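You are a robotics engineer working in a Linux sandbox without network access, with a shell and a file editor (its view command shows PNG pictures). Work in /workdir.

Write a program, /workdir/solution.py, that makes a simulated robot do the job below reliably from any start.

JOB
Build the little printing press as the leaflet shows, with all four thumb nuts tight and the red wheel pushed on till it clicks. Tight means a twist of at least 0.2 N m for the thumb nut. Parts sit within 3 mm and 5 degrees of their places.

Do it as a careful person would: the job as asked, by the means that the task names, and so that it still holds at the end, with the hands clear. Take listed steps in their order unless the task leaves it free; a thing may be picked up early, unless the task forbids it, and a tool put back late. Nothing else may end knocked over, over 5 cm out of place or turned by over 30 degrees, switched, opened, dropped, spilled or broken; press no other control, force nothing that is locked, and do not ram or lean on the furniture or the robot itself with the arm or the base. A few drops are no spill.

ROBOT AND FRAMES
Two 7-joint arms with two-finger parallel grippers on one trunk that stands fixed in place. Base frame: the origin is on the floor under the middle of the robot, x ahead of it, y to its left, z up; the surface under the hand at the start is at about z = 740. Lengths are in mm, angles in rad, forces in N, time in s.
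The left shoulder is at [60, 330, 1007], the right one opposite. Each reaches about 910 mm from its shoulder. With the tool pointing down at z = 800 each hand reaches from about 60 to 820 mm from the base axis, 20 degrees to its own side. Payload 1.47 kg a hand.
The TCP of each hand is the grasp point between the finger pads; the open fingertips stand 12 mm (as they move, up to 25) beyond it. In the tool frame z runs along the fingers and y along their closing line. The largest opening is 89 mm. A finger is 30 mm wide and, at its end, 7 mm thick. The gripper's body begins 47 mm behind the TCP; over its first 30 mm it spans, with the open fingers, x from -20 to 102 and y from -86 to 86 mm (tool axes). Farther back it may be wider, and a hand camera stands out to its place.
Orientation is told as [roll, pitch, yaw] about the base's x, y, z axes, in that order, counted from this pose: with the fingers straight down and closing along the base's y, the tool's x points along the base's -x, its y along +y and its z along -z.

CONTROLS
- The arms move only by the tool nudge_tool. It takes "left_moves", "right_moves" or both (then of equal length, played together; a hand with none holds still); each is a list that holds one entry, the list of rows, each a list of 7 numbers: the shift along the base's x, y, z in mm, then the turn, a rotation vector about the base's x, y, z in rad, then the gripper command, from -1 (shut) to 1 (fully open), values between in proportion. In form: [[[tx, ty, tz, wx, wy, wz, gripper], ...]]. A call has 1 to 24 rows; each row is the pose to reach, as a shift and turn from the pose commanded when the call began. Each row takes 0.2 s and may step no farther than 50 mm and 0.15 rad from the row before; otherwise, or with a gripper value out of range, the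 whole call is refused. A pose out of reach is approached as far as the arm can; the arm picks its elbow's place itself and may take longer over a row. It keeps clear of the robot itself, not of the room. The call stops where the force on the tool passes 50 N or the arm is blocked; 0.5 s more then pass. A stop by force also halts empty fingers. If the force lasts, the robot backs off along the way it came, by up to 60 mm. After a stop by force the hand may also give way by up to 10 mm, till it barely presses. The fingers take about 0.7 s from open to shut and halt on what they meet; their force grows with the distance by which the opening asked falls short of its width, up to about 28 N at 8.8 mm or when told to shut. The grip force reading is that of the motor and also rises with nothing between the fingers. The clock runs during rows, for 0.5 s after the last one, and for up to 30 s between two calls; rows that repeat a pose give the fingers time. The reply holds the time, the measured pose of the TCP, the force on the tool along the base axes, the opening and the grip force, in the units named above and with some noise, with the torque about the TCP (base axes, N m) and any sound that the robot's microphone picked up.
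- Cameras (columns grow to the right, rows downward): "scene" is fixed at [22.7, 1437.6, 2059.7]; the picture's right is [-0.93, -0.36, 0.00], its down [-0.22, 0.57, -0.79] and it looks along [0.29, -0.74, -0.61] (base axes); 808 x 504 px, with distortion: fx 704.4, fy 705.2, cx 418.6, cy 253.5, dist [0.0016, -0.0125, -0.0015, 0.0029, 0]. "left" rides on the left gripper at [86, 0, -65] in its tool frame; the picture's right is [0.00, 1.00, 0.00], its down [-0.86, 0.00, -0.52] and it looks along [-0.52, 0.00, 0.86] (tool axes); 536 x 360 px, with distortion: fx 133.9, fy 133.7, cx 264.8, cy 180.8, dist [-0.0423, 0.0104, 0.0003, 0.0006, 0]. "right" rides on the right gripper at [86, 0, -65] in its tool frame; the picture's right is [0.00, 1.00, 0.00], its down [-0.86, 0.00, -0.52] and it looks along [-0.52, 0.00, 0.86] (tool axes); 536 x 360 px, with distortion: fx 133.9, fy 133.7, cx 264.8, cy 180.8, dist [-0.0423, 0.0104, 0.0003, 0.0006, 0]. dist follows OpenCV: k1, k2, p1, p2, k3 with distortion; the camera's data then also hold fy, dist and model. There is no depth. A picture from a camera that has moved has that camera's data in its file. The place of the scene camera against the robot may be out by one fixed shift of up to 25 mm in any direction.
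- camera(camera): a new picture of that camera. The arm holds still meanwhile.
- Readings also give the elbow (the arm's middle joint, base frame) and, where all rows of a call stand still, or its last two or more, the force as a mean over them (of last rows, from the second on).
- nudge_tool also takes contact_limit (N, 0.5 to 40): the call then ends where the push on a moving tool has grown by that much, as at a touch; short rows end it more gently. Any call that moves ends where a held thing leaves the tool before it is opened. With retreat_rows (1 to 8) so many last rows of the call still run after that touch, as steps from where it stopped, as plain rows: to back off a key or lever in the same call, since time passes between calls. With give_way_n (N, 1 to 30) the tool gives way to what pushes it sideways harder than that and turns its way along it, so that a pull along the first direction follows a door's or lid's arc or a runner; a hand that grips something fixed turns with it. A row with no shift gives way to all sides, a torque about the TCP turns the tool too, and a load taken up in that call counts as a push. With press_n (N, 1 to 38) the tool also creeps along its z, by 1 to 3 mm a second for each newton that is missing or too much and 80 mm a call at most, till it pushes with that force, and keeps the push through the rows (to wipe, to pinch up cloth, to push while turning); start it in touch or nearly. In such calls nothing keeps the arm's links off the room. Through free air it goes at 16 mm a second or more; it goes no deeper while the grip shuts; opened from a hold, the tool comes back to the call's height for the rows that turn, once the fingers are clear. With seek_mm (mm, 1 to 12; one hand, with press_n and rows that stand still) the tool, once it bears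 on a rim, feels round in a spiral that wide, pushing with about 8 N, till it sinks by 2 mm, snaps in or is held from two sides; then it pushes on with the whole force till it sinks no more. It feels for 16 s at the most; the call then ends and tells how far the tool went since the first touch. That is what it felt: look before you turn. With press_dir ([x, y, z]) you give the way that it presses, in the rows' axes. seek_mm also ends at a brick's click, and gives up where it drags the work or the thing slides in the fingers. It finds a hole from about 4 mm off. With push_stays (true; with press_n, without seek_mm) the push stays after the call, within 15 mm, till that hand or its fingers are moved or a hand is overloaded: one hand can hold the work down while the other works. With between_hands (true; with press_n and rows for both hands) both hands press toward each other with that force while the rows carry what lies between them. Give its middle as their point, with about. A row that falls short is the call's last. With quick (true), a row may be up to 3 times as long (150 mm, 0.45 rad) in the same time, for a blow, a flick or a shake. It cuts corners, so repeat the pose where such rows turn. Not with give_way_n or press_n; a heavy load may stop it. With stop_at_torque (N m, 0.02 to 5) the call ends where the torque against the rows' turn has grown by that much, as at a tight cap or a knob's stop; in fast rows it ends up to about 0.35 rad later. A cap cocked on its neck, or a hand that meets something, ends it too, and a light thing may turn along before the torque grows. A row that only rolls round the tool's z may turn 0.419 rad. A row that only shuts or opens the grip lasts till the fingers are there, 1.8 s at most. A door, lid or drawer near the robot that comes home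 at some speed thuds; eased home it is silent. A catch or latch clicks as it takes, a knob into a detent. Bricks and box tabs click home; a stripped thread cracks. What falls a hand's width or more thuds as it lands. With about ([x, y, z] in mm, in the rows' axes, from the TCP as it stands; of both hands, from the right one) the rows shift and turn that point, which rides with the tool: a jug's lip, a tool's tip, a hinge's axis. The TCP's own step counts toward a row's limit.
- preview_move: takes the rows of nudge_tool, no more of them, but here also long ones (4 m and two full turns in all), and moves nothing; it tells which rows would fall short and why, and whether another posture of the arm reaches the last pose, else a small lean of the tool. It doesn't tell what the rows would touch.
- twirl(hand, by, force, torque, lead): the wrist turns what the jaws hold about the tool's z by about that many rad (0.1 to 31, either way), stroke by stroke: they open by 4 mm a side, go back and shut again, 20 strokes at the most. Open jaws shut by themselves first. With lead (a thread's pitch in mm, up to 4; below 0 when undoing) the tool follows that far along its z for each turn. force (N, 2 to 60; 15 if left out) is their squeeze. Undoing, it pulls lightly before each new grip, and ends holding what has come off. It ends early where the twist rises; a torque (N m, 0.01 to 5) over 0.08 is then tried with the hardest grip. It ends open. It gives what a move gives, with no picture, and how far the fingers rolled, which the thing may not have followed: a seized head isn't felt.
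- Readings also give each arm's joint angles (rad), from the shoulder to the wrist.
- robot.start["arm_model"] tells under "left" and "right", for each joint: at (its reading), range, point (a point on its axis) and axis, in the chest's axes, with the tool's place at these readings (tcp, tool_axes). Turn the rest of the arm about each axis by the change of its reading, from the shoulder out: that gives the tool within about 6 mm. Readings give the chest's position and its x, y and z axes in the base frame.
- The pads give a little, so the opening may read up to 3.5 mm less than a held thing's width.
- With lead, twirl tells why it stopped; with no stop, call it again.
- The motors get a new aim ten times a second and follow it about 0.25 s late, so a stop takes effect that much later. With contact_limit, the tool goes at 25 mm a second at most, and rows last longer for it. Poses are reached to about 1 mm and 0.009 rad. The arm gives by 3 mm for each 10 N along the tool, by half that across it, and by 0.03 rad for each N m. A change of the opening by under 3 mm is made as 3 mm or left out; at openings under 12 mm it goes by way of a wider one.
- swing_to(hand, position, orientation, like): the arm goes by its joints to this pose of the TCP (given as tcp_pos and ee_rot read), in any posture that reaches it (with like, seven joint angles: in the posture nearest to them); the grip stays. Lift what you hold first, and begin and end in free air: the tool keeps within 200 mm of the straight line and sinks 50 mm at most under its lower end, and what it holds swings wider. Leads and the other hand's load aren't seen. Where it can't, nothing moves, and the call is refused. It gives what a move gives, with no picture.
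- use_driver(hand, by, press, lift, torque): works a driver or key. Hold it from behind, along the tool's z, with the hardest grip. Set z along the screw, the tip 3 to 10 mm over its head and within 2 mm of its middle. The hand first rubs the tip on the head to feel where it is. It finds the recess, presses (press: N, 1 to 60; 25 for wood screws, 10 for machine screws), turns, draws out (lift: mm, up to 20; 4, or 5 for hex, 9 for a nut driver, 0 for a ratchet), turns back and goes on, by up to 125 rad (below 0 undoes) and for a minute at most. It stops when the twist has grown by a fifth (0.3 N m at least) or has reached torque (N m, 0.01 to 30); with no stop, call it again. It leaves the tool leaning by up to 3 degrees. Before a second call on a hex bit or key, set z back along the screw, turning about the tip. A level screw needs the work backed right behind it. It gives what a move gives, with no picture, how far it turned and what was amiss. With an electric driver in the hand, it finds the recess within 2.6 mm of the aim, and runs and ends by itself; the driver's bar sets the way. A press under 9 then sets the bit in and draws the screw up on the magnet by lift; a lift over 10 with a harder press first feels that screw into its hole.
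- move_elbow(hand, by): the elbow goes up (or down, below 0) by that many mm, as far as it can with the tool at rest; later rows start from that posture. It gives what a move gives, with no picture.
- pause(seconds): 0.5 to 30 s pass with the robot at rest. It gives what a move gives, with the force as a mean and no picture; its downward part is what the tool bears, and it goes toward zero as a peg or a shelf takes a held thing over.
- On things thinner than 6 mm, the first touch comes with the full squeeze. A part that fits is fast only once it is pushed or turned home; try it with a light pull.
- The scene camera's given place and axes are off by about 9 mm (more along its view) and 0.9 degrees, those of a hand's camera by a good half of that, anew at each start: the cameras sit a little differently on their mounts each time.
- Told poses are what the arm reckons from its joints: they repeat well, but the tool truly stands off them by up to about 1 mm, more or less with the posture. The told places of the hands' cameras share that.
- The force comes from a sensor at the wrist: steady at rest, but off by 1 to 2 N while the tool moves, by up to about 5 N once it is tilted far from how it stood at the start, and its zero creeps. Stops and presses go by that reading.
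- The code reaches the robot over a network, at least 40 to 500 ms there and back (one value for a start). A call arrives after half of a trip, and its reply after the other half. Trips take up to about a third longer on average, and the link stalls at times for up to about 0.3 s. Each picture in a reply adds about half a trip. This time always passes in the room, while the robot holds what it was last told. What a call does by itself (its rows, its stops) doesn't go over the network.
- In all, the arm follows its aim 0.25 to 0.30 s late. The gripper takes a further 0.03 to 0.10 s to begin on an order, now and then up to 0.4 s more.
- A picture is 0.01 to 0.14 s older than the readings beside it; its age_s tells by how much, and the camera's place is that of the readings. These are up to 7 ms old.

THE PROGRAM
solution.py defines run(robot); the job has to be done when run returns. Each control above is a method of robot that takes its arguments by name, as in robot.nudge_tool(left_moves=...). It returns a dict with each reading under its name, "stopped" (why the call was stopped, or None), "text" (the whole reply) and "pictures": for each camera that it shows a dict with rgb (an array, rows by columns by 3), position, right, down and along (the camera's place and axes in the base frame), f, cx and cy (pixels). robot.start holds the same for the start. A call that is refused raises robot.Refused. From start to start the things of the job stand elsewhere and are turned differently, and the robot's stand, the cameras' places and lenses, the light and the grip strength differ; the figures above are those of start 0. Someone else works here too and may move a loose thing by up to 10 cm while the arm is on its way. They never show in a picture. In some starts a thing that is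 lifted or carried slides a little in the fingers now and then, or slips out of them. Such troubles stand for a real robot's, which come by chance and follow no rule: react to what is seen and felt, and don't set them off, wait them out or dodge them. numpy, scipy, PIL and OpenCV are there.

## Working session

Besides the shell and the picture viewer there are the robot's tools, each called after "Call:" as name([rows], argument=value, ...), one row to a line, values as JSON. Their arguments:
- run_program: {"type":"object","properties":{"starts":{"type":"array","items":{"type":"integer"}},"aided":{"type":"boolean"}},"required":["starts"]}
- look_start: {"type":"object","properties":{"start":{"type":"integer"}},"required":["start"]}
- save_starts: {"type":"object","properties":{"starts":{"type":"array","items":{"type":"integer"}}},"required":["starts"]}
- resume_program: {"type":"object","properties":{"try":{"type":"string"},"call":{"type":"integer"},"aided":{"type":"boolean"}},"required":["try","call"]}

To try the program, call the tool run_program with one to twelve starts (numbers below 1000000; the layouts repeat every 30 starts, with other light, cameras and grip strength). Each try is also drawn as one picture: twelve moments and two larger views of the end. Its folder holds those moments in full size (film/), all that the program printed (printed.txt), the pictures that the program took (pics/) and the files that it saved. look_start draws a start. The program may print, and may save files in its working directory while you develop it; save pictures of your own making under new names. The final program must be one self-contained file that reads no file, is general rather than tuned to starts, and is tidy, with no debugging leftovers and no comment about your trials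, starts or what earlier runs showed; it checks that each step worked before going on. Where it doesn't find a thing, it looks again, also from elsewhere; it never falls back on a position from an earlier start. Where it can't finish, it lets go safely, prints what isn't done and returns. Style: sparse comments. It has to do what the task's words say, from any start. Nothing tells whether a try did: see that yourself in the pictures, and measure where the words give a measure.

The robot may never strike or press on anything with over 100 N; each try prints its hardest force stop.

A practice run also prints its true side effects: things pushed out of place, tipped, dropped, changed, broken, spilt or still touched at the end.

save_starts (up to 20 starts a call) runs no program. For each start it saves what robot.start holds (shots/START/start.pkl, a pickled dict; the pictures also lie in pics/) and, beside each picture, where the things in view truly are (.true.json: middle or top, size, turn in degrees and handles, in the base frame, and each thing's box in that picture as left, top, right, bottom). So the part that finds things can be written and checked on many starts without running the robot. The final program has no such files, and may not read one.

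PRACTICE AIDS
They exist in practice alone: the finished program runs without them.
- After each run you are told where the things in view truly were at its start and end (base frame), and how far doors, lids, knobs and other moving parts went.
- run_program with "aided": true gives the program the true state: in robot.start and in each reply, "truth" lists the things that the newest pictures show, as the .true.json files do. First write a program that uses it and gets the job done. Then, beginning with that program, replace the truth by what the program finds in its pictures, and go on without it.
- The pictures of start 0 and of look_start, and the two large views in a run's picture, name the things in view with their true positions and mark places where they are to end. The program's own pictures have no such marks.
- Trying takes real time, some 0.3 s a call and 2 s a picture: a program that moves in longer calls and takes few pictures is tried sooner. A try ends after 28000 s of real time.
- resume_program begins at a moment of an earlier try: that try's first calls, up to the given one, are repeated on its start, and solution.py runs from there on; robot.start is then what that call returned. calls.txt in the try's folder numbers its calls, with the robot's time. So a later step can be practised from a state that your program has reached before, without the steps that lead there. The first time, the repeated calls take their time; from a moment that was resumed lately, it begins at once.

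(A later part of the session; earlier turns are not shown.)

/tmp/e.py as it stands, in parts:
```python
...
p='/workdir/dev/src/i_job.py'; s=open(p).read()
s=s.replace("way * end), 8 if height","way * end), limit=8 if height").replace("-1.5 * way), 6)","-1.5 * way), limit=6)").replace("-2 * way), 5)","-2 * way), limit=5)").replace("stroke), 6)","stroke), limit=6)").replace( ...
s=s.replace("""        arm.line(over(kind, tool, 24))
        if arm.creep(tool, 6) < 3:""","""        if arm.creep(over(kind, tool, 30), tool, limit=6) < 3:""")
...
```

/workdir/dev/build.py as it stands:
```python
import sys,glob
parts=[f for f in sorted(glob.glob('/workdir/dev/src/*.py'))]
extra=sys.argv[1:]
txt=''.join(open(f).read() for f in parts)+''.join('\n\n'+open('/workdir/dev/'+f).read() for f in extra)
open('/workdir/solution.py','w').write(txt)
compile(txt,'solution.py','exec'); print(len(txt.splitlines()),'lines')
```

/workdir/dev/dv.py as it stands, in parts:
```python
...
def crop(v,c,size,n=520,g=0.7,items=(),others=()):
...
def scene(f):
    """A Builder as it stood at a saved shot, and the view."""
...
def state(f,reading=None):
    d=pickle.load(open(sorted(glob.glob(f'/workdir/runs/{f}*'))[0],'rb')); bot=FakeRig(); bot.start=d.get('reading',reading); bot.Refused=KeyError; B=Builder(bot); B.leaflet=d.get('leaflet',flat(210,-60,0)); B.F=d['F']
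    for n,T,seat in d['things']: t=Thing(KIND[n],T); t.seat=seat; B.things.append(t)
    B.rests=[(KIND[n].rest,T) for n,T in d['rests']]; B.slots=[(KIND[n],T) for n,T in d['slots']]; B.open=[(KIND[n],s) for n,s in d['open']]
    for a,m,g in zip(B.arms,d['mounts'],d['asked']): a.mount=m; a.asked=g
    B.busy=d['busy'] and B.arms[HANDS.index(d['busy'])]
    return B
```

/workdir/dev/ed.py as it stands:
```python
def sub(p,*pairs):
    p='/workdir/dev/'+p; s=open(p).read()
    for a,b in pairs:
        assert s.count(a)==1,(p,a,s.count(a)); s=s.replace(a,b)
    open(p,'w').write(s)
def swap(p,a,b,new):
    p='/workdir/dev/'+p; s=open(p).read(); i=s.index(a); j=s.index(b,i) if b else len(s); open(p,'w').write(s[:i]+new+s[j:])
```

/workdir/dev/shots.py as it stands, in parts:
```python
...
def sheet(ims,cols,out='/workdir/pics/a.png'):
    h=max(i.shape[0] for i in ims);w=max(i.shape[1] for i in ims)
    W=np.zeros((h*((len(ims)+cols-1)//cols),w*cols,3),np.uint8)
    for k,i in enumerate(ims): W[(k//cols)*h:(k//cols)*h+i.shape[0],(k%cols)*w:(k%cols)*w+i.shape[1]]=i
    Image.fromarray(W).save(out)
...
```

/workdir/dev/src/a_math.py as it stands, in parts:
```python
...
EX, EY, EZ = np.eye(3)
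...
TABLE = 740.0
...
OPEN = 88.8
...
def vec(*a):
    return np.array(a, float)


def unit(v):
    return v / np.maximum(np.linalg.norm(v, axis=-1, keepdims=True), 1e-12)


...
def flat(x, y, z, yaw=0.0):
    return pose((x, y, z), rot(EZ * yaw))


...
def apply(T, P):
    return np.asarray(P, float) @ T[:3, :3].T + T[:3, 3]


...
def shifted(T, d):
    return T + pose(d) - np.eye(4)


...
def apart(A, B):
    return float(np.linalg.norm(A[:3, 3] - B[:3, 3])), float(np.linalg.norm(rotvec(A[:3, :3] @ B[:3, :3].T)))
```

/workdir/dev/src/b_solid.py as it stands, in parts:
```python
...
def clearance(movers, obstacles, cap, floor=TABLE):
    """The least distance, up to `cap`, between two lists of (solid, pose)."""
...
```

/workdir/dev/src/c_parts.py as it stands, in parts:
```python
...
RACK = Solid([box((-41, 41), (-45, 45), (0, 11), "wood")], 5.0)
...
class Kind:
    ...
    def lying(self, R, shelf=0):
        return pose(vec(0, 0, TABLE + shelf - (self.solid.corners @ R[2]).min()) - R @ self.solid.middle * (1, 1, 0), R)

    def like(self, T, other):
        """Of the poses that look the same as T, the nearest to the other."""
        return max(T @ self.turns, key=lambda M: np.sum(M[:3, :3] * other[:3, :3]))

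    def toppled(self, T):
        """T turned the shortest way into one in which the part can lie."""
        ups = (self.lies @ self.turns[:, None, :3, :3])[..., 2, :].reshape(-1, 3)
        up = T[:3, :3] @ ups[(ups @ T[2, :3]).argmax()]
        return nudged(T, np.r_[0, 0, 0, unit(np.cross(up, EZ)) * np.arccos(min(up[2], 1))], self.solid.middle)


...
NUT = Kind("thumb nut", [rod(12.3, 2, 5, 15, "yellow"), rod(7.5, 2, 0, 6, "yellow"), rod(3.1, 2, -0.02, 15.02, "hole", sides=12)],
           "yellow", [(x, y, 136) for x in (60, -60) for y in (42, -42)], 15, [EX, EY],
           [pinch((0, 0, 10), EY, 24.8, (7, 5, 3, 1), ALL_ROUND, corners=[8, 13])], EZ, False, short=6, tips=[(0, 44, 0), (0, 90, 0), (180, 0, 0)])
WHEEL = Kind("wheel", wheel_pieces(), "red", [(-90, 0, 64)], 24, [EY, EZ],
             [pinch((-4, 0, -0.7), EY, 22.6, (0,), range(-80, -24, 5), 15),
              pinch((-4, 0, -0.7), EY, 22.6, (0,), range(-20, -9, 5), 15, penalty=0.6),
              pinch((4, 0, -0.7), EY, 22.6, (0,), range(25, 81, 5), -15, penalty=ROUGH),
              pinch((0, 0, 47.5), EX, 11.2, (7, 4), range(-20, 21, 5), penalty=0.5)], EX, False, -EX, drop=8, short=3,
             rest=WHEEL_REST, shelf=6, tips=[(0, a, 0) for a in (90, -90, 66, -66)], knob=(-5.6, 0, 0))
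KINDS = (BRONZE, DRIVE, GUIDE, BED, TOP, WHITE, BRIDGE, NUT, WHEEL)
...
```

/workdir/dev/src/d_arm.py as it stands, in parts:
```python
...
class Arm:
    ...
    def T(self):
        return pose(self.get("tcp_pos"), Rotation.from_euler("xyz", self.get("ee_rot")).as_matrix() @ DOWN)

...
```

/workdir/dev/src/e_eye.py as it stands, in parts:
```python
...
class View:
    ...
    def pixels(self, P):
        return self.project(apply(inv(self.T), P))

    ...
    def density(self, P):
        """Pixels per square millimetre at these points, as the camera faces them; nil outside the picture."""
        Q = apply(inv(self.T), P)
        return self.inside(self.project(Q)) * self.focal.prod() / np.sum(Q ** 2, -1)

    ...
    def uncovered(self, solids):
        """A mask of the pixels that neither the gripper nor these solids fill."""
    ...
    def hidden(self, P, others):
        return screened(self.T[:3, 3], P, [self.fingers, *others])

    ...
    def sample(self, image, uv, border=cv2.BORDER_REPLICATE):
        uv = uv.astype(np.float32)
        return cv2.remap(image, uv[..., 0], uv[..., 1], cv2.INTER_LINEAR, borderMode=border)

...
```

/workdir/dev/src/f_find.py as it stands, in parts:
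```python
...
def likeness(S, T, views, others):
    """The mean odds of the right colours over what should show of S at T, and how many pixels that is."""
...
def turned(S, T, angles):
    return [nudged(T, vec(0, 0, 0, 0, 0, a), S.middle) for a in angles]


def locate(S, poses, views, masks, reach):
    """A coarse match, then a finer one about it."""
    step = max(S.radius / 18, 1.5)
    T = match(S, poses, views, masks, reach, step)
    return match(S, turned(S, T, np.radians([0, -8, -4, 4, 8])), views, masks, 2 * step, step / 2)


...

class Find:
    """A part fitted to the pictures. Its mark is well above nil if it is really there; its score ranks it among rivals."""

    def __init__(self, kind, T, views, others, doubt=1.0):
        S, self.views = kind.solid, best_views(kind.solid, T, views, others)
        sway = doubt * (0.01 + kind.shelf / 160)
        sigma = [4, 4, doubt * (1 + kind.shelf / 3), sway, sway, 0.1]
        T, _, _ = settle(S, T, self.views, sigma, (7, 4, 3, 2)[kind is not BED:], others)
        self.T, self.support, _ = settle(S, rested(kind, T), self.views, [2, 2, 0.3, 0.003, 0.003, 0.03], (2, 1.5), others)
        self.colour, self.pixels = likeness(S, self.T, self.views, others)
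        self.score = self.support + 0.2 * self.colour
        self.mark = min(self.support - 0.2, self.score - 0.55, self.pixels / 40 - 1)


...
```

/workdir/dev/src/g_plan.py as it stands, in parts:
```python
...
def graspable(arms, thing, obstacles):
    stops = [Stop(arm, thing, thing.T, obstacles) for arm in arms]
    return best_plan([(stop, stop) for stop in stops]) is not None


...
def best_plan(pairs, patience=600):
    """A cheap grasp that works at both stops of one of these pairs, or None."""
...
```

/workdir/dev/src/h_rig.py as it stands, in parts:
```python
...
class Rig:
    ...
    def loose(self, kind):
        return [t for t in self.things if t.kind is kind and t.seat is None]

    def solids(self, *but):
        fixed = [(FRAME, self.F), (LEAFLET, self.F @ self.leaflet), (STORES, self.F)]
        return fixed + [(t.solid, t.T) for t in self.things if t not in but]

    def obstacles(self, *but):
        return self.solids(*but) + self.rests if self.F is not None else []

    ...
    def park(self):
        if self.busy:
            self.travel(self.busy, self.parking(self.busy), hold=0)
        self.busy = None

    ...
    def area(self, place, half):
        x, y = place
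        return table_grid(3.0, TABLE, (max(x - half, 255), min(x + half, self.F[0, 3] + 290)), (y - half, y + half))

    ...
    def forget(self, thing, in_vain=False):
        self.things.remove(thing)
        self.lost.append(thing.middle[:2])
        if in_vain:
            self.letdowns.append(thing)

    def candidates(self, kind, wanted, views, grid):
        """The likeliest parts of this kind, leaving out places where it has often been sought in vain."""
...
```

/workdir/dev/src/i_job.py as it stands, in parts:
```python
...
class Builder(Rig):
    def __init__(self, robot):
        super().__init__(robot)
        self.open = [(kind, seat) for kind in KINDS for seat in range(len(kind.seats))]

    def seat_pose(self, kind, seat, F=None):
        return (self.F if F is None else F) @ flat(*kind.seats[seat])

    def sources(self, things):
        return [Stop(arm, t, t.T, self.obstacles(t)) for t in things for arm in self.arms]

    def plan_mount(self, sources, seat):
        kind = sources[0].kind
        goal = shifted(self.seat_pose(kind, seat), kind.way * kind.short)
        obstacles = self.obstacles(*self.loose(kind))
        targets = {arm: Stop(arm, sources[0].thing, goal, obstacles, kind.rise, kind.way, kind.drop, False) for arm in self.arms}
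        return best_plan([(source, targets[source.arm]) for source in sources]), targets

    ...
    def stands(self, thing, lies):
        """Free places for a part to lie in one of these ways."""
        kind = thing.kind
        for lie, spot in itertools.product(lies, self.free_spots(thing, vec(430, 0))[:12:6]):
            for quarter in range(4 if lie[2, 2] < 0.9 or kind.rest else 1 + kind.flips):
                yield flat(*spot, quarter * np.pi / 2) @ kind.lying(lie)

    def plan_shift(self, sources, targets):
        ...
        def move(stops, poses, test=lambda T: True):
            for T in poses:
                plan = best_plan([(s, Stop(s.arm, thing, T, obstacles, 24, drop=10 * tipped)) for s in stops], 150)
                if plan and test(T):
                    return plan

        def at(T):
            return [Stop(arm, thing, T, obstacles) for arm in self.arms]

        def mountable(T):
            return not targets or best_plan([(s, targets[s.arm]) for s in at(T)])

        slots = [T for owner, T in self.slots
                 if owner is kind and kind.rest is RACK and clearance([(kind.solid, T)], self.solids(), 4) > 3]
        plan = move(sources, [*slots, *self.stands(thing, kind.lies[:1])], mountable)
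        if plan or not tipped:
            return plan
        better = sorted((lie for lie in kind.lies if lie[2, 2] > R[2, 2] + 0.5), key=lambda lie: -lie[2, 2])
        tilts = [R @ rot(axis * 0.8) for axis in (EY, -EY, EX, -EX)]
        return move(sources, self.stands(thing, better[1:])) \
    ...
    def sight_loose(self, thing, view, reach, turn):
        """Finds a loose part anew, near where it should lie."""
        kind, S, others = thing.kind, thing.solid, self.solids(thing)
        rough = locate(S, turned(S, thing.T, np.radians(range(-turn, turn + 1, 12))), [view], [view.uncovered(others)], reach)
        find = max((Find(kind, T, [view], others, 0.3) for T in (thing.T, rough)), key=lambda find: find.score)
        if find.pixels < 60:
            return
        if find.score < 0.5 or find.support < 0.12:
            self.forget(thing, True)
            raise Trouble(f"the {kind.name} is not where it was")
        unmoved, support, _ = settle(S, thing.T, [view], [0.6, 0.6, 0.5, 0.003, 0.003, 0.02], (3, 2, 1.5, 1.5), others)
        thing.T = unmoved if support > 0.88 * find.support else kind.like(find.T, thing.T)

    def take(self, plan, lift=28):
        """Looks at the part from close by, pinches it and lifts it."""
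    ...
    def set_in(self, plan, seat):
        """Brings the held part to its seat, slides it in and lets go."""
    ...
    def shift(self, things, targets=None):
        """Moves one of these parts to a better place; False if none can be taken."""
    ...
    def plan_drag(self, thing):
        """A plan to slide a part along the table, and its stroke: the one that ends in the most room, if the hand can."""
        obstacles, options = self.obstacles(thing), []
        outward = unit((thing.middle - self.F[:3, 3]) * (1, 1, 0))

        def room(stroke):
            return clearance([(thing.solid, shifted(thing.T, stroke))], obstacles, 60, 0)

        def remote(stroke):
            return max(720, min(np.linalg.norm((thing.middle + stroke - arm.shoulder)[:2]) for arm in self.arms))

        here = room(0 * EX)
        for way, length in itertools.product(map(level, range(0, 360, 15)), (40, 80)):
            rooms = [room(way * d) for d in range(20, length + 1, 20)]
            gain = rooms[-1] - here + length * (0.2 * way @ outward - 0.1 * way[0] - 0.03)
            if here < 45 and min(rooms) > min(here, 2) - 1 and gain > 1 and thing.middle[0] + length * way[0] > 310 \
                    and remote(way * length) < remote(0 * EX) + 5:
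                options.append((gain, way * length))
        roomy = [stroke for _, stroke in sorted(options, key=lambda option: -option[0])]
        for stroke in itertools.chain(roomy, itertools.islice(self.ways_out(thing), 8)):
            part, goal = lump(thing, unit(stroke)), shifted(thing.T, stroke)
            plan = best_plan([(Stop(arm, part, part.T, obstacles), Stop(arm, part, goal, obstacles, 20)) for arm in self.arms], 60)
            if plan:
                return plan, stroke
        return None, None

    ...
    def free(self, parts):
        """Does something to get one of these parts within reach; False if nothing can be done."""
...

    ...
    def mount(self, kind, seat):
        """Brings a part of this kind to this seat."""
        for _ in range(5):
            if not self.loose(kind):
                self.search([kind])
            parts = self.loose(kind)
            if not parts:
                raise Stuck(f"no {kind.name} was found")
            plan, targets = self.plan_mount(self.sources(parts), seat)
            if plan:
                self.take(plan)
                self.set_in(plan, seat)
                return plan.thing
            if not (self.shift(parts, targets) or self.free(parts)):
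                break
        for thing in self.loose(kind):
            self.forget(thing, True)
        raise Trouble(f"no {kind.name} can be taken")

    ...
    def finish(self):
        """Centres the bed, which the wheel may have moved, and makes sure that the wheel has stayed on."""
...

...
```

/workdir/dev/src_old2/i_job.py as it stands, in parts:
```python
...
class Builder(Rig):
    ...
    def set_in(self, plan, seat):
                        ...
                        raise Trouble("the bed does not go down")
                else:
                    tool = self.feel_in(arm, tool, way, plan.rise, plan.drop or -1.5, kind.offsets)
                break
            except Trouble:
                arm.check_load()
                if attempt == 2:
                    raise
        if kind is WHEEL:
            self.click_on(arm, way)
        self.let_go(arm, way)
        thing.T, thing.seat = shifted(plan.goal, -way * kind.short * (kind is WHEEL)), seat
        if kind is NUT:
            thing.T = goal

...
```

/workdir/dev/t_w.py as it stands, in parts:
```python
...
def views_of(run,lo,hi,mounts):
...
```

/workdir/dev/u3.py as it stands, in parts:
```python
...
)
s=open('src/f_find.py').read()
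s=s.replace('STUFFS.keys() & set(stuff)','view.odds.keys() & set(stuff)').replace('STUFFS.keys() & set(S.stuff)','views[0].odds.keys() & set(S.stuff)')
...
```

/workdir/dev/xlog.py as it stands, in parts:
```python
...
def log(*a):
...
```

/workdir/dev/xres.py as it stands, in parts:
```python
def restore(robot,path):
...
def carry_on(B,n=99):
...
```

```bash
cd /workdir/dev; export OMP_NUM_THREADS=1 OPENBLAS_NUM_THREADS=1; cp -r src src_old6; python - <<'E'
from ed import *
sub('src/f_find.py',
('''class Find:
''','''def right_way_round(T, views, others):
    """The wheel's pose T, turned about if its steel cap shows on the other face of the red hub."""
    a, vote = np.arange(12) * np.pi / 6, 0.0
    for view, side in itertools.product(views, (-1, 1)):
        P = apply(T, np.c_[np.full(12, 11 * side), 6.5 * np.cos(a), 6.5 * np.sin(a)])
        facing = np.maximum(side * unit(view.T[:3, 3] - P) @ T[:3, 0] - 0.2, 0)
        red, green, _ = view.sample(view.rgb, view.pixels(P[None]))[0].T + 0.02
        vote += side * (view.density(P) * facing * ~view.hidden(P, others)) @ (np.log(red / green) - 0.7)
    return T if vote > -0.1 else T @ flat(0, 0, 0, np.pi)


class Find:
'''),
('''        self.colour, self.pixels = likeness(S, self.T, self.views, others)
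''','''        if kind is WHEEL:
            self.T = right_way_round(self.T, self.views, others)
        self.colour, self.pixels = likeness(S, self.T, self.views, others)
        # A nut that lies in the press mirrors it, and shows little outline.
        self.support += 0.35 * (kind is NUT and self.T[2, 3] > TABLE + 35 and self.colour > 0.3)
'''))
sub('src/i_job.py',
('''        def mountable(T):
            return not targets or best_plan([(s, targets[s.arm]) for s in at(T)])

        slots = [T for owner, T in self.slots
                 if owner is kind and kind.rest is RACK and clearance([(kind.solid, T)], self.solids(), 4) > 3]
        plan = move(sources, [*slots, *self.stands(thing, kind.lies[:1])], mountable)
        if plan or not tipped:
''','''        def mountable(T):
            return not targets or best_plan([(s, targets[s.arm]) for s in at(T)])

        slots = [T for owner, T in self.slots
                 if owner is kind and kind.rest is RACK and clearance([(kind.solid, T)], self.solids(), 4) > 3]
        poses = [T for T in (*slots, *self.stands(thing, kind.lies[:1]))
                 if all(np.abs(kind.like(T, end) - end)[:3].dot((30, 30, 30, 1)).max() > 12 for end in self.dead_ends)]
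        plan = move(sources, poses, mountable)
        if plan or not tipped:
'''))
E
grep -n "slots" src/*.py
```

```text
src/h_rig.py:12:        self.lost, self.letdowns, self.slots, self.clicked, self.leaflet = [], [], [], False, flat(200, -60, 0)
src/h_rig.py:122:                    self.slots.append((kind, find.T))
src/i_job.py:57:        slots = [T for owner, T in self.slots
src/i_job.py:59:        poses = [T for T in (*slots, *self.stands(thing, kind.lies[:1]))
```

```bash
cd /workdir/dev; export OMP_NUM_THREADS=1 OPENBLAS_NUM_THREADS=1; python - <<'E'
from ed import *
sub('src/i_job.py',
('''        def mountable(T):
            return not targets or best_plan([(s, targets[s.arm]) for s in at(T)])
''','''        def mountable(T):
            return not targets or best_plan([(s, targets[s.arm]) for s in at(T)])

        def untried(T):
            return all(np.any(np.greater(apart(kind.like(T, end), end), (12, 0.3))) for end in self.dead_ends)
'''),
('''        poses = [T for T in (*slots, *self.stands(thing, kind.lies[:1]))
                 if all(np.abs(kind.like(T, end) - end)[:3].dot((30, 30, 30, 1)).max() > 12 for end in self.dead_ends)]
        plan = move(sources, poses, mountable)
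''','''        plan = move(sources, filter(untried, (*slots, *self.stands(thing, kind.lies[:1]))), mountable)
'''),
('''        self.open = [(kind, seat) for kind in KINDS for seat in range(len(kind.seats))]
''','''        self.open, self.dead_ends = [(kind, seat) for kind in KINDS for seat in range(len(kind.seats))], []
'''),
('''            plan, targets = self.plan_mount(self.sources(parts), seat)
            if plan:
                self.take(plan)
                self.set_in(plan, seat)
                return plan.thing
            if not (self.shift(parts, targets) or self.free(parts)):
                break
''','''            upright = [t for t in parts if kind is not NUT or t.T[2, 2] > 0.9]
            plan, targets = self.plan_mount(self.sources(upright or parts), seat)
            if plan and (upright or not self.shift(parts, targets)):
                self.take(plan)
                self.set_in(plan, seat)
                self.dead_ends.clear()
                return plan.thing
            if not plan:
                self.dead_ends += [t.T for t in parts]
                if not (self.shift(parts, targets) or self.free(parts)):
                    break
'''),
('''        find = max((Find(kind, T, [view], others, 0.3) for T in (thing.T, rough)), key=lambda find: find.score)
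''','''        guesses = [thing.T, rough]
        if apart(kind.toppled(rough), rough)[1] > 0.06:
            guesses.append(shifted(kind.lying(kind.toppled(rough)[:3, :3]), apply(rough, S.middle) * (1, 1, 0)))
        find = max((Find(kind, T, [view], others, 0.3) for T in guesses), key=lambda find: find.score)
'''))
E
cat > t_7.py <<'E'
from t_w import *
B,a,v=scene('034_start1034/shot_0507'); t=B.loose(NUT)[0]; print(t.middle,np.degrees(np.arccos(t.T[2,2])))
kind=NUT;S=NUT.solid; others=B.solids(t)
rough = locate(S, turned(S, t.T, np.radians(range(-24, 25, 12))), [v], [v.uncovered(others)], 16)
G=[t.T,rough]+[shifted(kind.lying(R), apply(rough, S.middle) * (1, 1, 0)) for R in (kind.toppled(rough)[:3, :3],NUT.lies[3])]
for T in G:
    f=Find(kind,T,[v],others,0.3); print(apply(f.T,S.middle),np.degrees(np.arccos(f.T[2,2])),f.support,f.score)
B=state('034_start1034/state_0502'); B.things.remove(B.loose(NUT)[0]); M=[a.mount for a in B.arms]
for lo,hi in ((609,613),(669,673),(615,642)):
    V=views_of('034_start1034',lo,hi,M)
    for t in B.candidates(NUT,1,V,B.area(vec(600,-50),300)):
        print(t.middle,t.T[2,2],graspable(B.arms,t,B.obstacles())); B.things.append(t); p,s=B.plan_drag(t); print(p and p.width,s); B.things.remove(t)
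E
python t_7.py
```

```text
[458.43  30.58 750.69] 169.5746808835301
[461.6   28.19 750.64] 169.59756037913763 0.6466234297632228 1.147064079675586
[461.6   28.07 750.63] 169.60113077850033 0.6537276996162559 1.1574051262378222
[459.23  25.72 747.61] 179.98741394895868 0.7880516802421529 1.2987223127537968
[459.21  25.7  747.61] 179.98782448786895 0.7834346152706115 1.2953476082070785
[617.64 -66.21 839.56] 0.0003929512320785555 False
26.0 [-77.27 -20.71   0.  ]
[619.45 -64.31 839.09] 0.0004674977084355408 False
22.0 [-77.27 -20.71   0.  ]
```

```bash
cd /workdir/dev; export OMP_NUM_THREADS=1 OPENBLAS_NUM_THREADS=1; python - <<'E'
from ed import *
sub('src/i_job.py',
('''        here = room(0 * EX)
''','''        here = room(0 * EX) if apply(thing.T, thing.solid.corners)[:, 2].min() < TABLE + 30 else np.inf
'''))
E
python t_7.py | tail -4; cat > x3.py <<'E'
def run(robot):
    B=restore(robot,'/workdir/runs/034_start1034/state_0502.pkl'); X['calls']=607
    n=B.loose(NUT)[0]; n.T=B.seat_pose(NUT,3); B.forget(n); B.busy=B.arms[0]; B.arms[0].asked=OPEN
    carry_on(B); B.finish(); B.park()
E
python build.py xlog.py xres.py x3.py; sed -n 600,612p ../runs/034_start1034/calls.txt | cut -c1-120
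```

```text
[617.64 -66.21 839.56] 0.0003929512320785555 False
26.0 [20.  0.  0.]
[619.45 -64.31 839.09] 0.0004674977084355408 False
19.0 [20.  0.  0.]
2179 lines
600 1763.3 s nudge_tool
601 1765.7 s nudge_tool
602 1767.0 s nudge_tool
603 1770.1 s nudge_tool
604 1770.4 s camera
605 1772.1 s nudge_tool
606 1775.0 s nudge_tool
607 1775.3 s camera
608 1778.4 s nudge_tool
609 1778.7 s camera
610 1781.5 s nudge_tool
611 1781.8 s camera
612 1786.6 s nudge_tool
```

Call:
resume_program(try="034_start1034", call=607)

```text
start 1034: the program ran to its end; ended at 2279 s after 220 calls; force stops 1, the hardest at 50 N; side effects: none; picture: runs/035_start1034/film.png
truly, at the start (base frame, mm): bronze bearing middle [517.0, -240.0, 750.0], turned -76.0 degrees; white bearing middle [761.0, -333.0, 753.0], turned -104.0 degrees; black bridge middle [805.0, -97.0, 753.0], turned 76.0 degrees; bronze bearing middle [530.0, 123.0, 750.0], turned -94.0 degrees; white bearing middle [488.0, -133.0, 753.0], turned 98.0 degrees; black bridge middle [357.0, -205.0, 753.0], turned 174.0 degrees; drive roller middle [677.0, 177.0, 766.0], turned -89.0 degrees; dark top roller middle [689.0, 253.0, 768.0], turned -89.0 degrees; orange guide roller middle [688.0, 320.0, 757.0], turned -89.0 degrees; orange guide roller middle [687.0, 370.0, 757.0], turned -89.0 degrees; brown press bed middle [646.0, -258.0, 767.0], turned -78.0 degrees; thumb nut middle [455.0, 104.0, 747.0], turned -92.0 degrees; thumb nut middle [375.0, 39.0, 747.0], turned 15.0 degrees; thumb nut middle [448.0, 303.0, 747.0], turned -16.0 degrees; red hand wheel middle [820.0, 193.0, 798.0], turned -85.0 degrees; bed rest middle [646.0, -258.0, 748.0], turned -78.0 degrees
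truly, at the end (base frame, mm): white bearing middle [590.0, 0.0, 853.0], turned -90.0 degrees; black bridge middle [709.0, 1.0, 881.0], turned 90.0 degrees; bronze bearing middle [590.0, 0.0, 801.0], turned 90.0 degrees; white bearing middle [710.0, 0.0, 853.0], turned -90.0 degrees; black bridge middle [590.0, 1.0, 881.0], turned -90.0 degrees; drive roller middle [637.0, 0.0, 804.0], turned -90.0 degrees; dark top roller middle [651.0, 1.0, 848.0], turned 90.0 degrees; orange guide roller middle [650.0, 80.0, 813.0], turned -90.0 degrees; orange guide roller middle [649.0, -80.0, 813.0], turned -90.0 degrees; brown press bed middle [650.0, 0.0, 833.0], turned -90.0 degrees; thumb nut middle [590.0, 42.0, 883.0], turned 100.0 degrees; thumb nut middle [638.0, -63.0, 840.0], turned -14.0 degrees; thumb nut middle [710.0, -42.0, 883.0], turned 20.0 degrees; thumb nut middle [710.0, 42.0, 883.0], turned 56.0 degrees; red hand wheel middle [561.0, 0.0, 804.0], turned -90.0 degrees
stuck no thumb nut was found
```

```bash
cd /workdir/dev; export OMP_NUM_THREADS=1 OPENBLAS_NUM_THREADS=1; cut -c1-200 ../runs/035_start1034/log.txt | head -90
```

```text
 607   1775 forget thumb nut@[590. -42. 884.]
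 607   1775 search_near [590. -42.]
 613   1787   near [590. -42.] ['thumb nut@[617. -66. 840.] lie90 '] missing []
 613   1787 mount thumb nut 3
 613   1787   shift
 613   1787   make_room thumb nut@[617. -66. 840.]
 613   1787   drag thumb nut@[617. -66. 840.]
 613   1787     drag plan <right thumb nut@[617. -66. 840.] w26.0 gap50 d0 [  0.   0. 120.]->[  0.  -0. 120.]> [20.  0.  0.]
 615   1801     swing left
 620   1817     creep [ 1.   0.6 -0.2] [-0.1  0.2  0.3] 
 622   1821     creep [-0.5 -0.5  0.5] [-0.2 -0.5 -0.5] 
 624   1825     forget thumb nut@[637. -67. 840.]
 624   1825     search_near [637. -67.]
 631   1838       swing right
 635   1846       near [637. -67.] ['thumb nut@[639. -63. 839.] lie90 '] missing []
 635   1846   shift
 635   1846     take <right thumb nut@[639. -63. 839.] w24.8 gap35 d6 [34. -8. 77.]->[  0. -55. 180.]>
 640   1864       forget thumb nut@[639. -63. 839.] True
 640   1864       !! Trouble the thumb nut is not where it was
 640   1864 search_near [639. -63.]
 648   1883   near [639. -63.] ['thumb nut@[639. -63. 840.] lie90 '] missing []
 648   1883 mount thumb nut 3
 648   1883   shift
 648   1883     take <right thumb nut@[639. -63. 840.] w24.8 gap35 d6 [34. -8. 76.]->[  0. -55. 180.]>
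 653   1900       forget thumb nut@[639. -63. 840.] True
 653   1900       !! Trouble the thumb nut is not where it was
 653   1900 search_near [639. -63.]
 661   1920   near [639. -63.] ['thumb nut@[639. -63. 840.] lie90 '] missing []
 661   1920 mount thumb nut 3
 661   1920   shift
 661   1920     take <right thumb nut@[639. -63. 840.] w24.8 gap35 d6 [34. -8. 77.]->[  0. -55. 180.]>
 666   1937       forget thumb nut@[639. -63. 840.] True
 666   1937       !! Trouble the thumb nut is not where it was
 666   1937 search_near [639. -63.]
 674   1956   near [639. -63.] [] missing ['thumb nut']
 674   1956 mount thumb nut 3
 674   1956   search
 689   1987     swing right
 704   2020     swing left
 718   2046     swing left
 739   2094     swing right
 745   2104     swing right
 766   2151     swing left
 772   2161     swing left
 785   2182     searched False
 785   2182   !! Stuck no thumb nut was found
 785   2182 end
 785   2182 centre_bed
 787   2192   frame [ 0.  -0.2 -0. ]
 787   2192   gauge [-0.2 -0.5 -0.1] 0.55 2.4 
 787   2192   bed [  0.    0.3   0.    0.1   0.  180. ] 
 787   2192 mount wheel 0
 787   2192   take <left wheel@[819. 193. 797.] w22.6 gap47 d0 [  2. -25.   5.]->[ -0. -25.   0.]>
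 791   2203     examine 0.16 [ 1.1  0.5  0.1  0.  -0.1  0.1] 
 792   2210     creep [ 0.3 -0.2  0. ] [ 0.1  0.  -0.1] 
 794   2213     held gap 24.0 
 794   2213   set_in <left wheel@[820. 193. 798.] w22.6 gap47 d0 [  2. -25.   5.]->[ -0. -25.   0.]> 0
 798   2223     load 0.52 [-0.9  0.2 -0.3 -0.   0.3 -0. ] 
 798   2223     frame [-0.6  0.1  0. ]
 801   2230     creep [-0.6  0.3 -0.2] [-1.5 -0.5  0. ] 
 804   2234 frame [-0.5  0.1  0.3]
 804   2234 gauge [ 2.8 -0.6 -0.3] 0.52 2.8 
 804   2234 push_home wheel@[557.   0. 804.]
 804   2234   push left [  0. -45.   0.]
 807   2241   creep [-4.  -0.  -0.4] [-1.  -0.3  0.1] STOP
 822   2263   .. nudge_tool stop= None heard= snap  [('left', array([535.,  -1., 801.]), array([-23.,   5.,   7.]))]
 824   2269   pushed
 824   2269 centre_bed
 826   2273   frame [-0.4 -0.3 -0.2]
 826   2273   gauge [-0.4 -0.4 -0.3] 0.63 2.3 
 826   2273   bed [  0.   -0.    0.    0.1   0.  180. ] 
```

```bash
cd /workdir/dev; export OMP_NUM_THREADS=1 OPENBLAS_NUM_THREADS=1; cat > t_8.py <<'E'
from t_w import *
ims=[]
for n in ('0640','0653','0666'):
    B,a,v=scene(f'035_start1034/shot_{n}'); t=B.loose(NUT)[0]; others=B.solids(t); S=NUT.solid
    rough = locate(S, turned(S, t.T, np.radians(range(-24, 25, 12))), [v], [v.uncovered(others)], 16)
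    for T in (t.T,rough):
        f=Find(NUT,T,[v],others,0.3); print(apply(f.T,S.middle),np.degrees(np.arccos(f.T[2,2])),f.support,f.colour,f.pixels,f.score)
    ims+=[crop(v,t.middle,80,400,items=[(S,t.T)])]
    if n=='0640': ims+=[crop(v,t.middle,80,400),crop(v,t.middle,200,400)]
sheet(ims,5,'/workdir/pics/a.png')
E
python t_8.py
```

```text
[637.95 -63.76 839.35] 90.04202832125553 0.412166275214814 -1.419171991782304 532.3663189294382 0.12833187685835323
[621.32 -78.97 839.43] 90.04410901251396 0.07880704512113502 -2.870370704224547 663.803465684967 -0.49526709572377436
[638.1  -64.28 839.71] 90.06494355001286 0.4254525369065452 -1.4185664675433227 532.6255363238146 0.1417392433978807
[622.31 -79.61 839.79] 90.06321760792636 0.0752888620793127 -2.8629412953657516 668.599186169412 -0.4972993969938377
[638.48 -64.38 839.47] 90.07377720819694 0.43107004188441583 -1.5518195454167043 544.2476782949095 0.12070613280107495
[621.04 -82.86 839.51] 90.07924201131645 0.09305702140759971 -2.9371773525586193 626.5164394439518 -0.49437844910412415
```

View /workdir/pics/a.png

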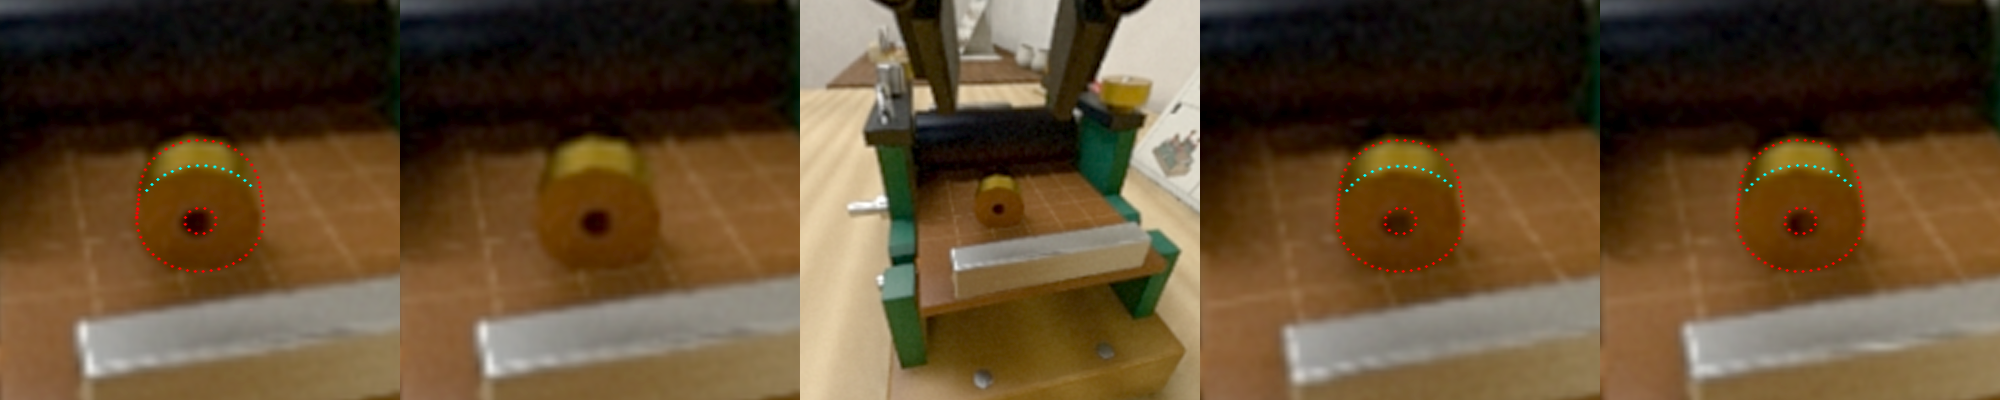

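```bash
cd /workdir/dev; export OMP_NUM_THREADS=1 OPENBLAS_NUM_THREADS=1; python - <<'E'
from ed import *
sub('src/f_find.py',
('''        # A nut that lies in the press mirrors it, and shows little outline.
        self.support += 0.35 * (kind is NUT and self.T[2, 3] > TABLE + 35 and self.colour > 0.3)
''','''        if kind is NUT and self.T[2, 3] > TABLE + 35:
            # A nut that lies in the press mirrors it, so either its colour or its outline has to do.
            self.support, self.colour = self.support + 0.35 * (self.colour > 0.3), max(self.colour, 5 * self.support - 1)
'''))
E
python t_8.py; python t_7.py | tail -6; (python sim.py "range(0,30,2)" 0.15 > o0.txt &) ; python sim.py "range(1,30,2)" 0.15 > o1.txt; sleep 20; cat o0.txt o1.txt; python build.py xlog.py
```

```text
[637.95 -63.76 839.35] 90.04202832125553 0.412166275214814 1.06083137607407 532.3663189294382 0.624332550429628
[621.32 -78.97 839.43] 90.04410901251396 0.07880704512113502 -0.6059647743943248 663.803465684967 -0.04238590975772995
[638.1  -64.28 839.71] 90.06494355001286 0.4254525369065452 1.127262684532726 532.6255363238146 0.6509050738130904
[622.31 -79.61 839.79] 90.06321760792636 0.0752888620793127 -0.6235556896034365 668.599186169412 -0.049422275841374624
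[638.48 -64.38 839.47] 90.07377720819694 0.43107004188441583 1.155350209422079 544.2476782949095 0.6621400837688316
[621.04 -82.86 839.51] 90.07924201131645 0.09305702140759971 -0.5347148929620015 626.5164394439518 -0.013885957184800596
[459.23  25.72 747.61] 179.98741394895868 0.7880516802421529 1.2987223127537968
[459.21  25.7  747.61] 179.98782448786895 0.7834346152706115 1.2953476082070785
[617.64 -66.21 839.56] 0.0003929512320785555 False
26.0 [20.  0.  0.]
[619.45 -64.31 839.09] 0.0004674977084355408 False
19.0 [20.  0.  0.]
Still running in the background as job /tmp/bash_jobs.1000/e434810ca4db (pid 2680).
```

```bash
cd /workdir/dev; cat o0.txt o1.txt; tail -1 /tmp/bash_jobs.1000/e434810ca4db/stdout; pgrep -af sim.py
```

```text
0 ok cpu 67 takes 23 swings 11 troubles 0 stroke 19
2 ok cpu 52 takes 26 swings 5 troubles 0 stroke 19
4 ok cpu 32 takes 25 swings 14 troubles 0 stroke 18
6 ok cpu 26 takes 20 swings 13 troubles 1 stroke 19
      !! there is no free way | push wheel
8 ok cpu 22 takes 20 swings 10 troubles 0 stroke 19
10 ok cpu 32 takes 23 swings 15 troubles 0 stroke 19
12 STUCK no drive roller can be taken drive roller cpu 59 takes 3 swings 4 troubles 19 stroke 0 dri0@[133.  77.] DRAG0 DRAG0 DRAG0 DRAG0 DRAG0 DRAG0 DRAG0 DRAG0 DRAG0 DRAG0 DRAG0 DRAG0 DRAG0 DRAG0 DRAG0 DRAG0 DRAG0 DRAG0 DRAG0
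      !! no drive roller can be taken | drag drive roller
      !! no drive roller can be taken | drag drive roller
      !! no drive roller can be taken | drag drive roller
14 ok cpu 40 takes 27 swings 14 troubles 0 stroke 18
16 ok cpu 32 takes 20 swings 15 troubles 0 stroke 19
18 ok cpu 86 takes 30 swings 14 troubles 0 stroke 18
20 ok cpu 44 takes 29 swings 18 troubles 0 stroke 19
22 ok cpu 30 takes 28 swings 19 troubles 0 stroke 18
24 STUCK no bed can be taken bed cpu 20 takes 10 swings 4 troubles 19 stroke 0 bro2@[-181. -181.] dri0@[-138.  242.] dri0@[-128.  208.] dri0@[-160.  246.] bed0@[130.  -8.] DRAG0 DRAG0 DRAG0 DRAG0 DRAG0 DRAG0 DRAG0 DRAG0 DRAG0 DRAG0 DRAG0 DRAG0 DRAG0 DRAG0 DRAG0 DRAG0 DRAG0 DRAG0 DRAG0
      !! no bed can be taken | drag bed
      !! no bed can be taken | drag bed
      !! no bed can be taken | drag bed
26 ok cpu 55 takes 31 swings 16 troubles 0 stroke 19
28 ok cpu 34 takes 23 swings 15 troubles 0 stroke 19
1 ok cpu 48 takes 29 swings 9 troubles 0 stroke 19
3 ok cpu 60 takes 27 swings 14 troubles 0 stroke 19
5 ok cpu 31 takes 20 swings 12 troubles 0 stroke 19
7 ok cpu 42 takes 25 swings 17 troubles 0 stroke 19
9 ok cpu 62 takes 30 swings 9 troubles 0 stroke 18
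11 ok cpu 36 takes 21 swings 9 troubles 0 stroke 19
13 ok cpu 34 takes 20 swings 13 troubles 0 stroke 18
15 ok cpu 29 takes 18 swings 12 troubles 0 stroke 19
17 ok cpu 49 takes 25 swings 16 troubles 0 stroke 17
19 ok cpu 42 takes 24 swings 18 troubles 0 stroke 11
21 ok cpu 38 takes 26 swings 8 troubles 0 stroke 19 DRAG1
23 ok cpu 32 takes 21 swings 14 troubles 0 stroke 17
25 ok cpu 71 takes 30 swings 16 troubles 0 stroke 18
27 ok cpu 77 takes 30 swings 14 troubles 0 stroke 19
29 ok cpu 35 takes 27 swings 16 troubles 0 stroke 17
2157 lines
```

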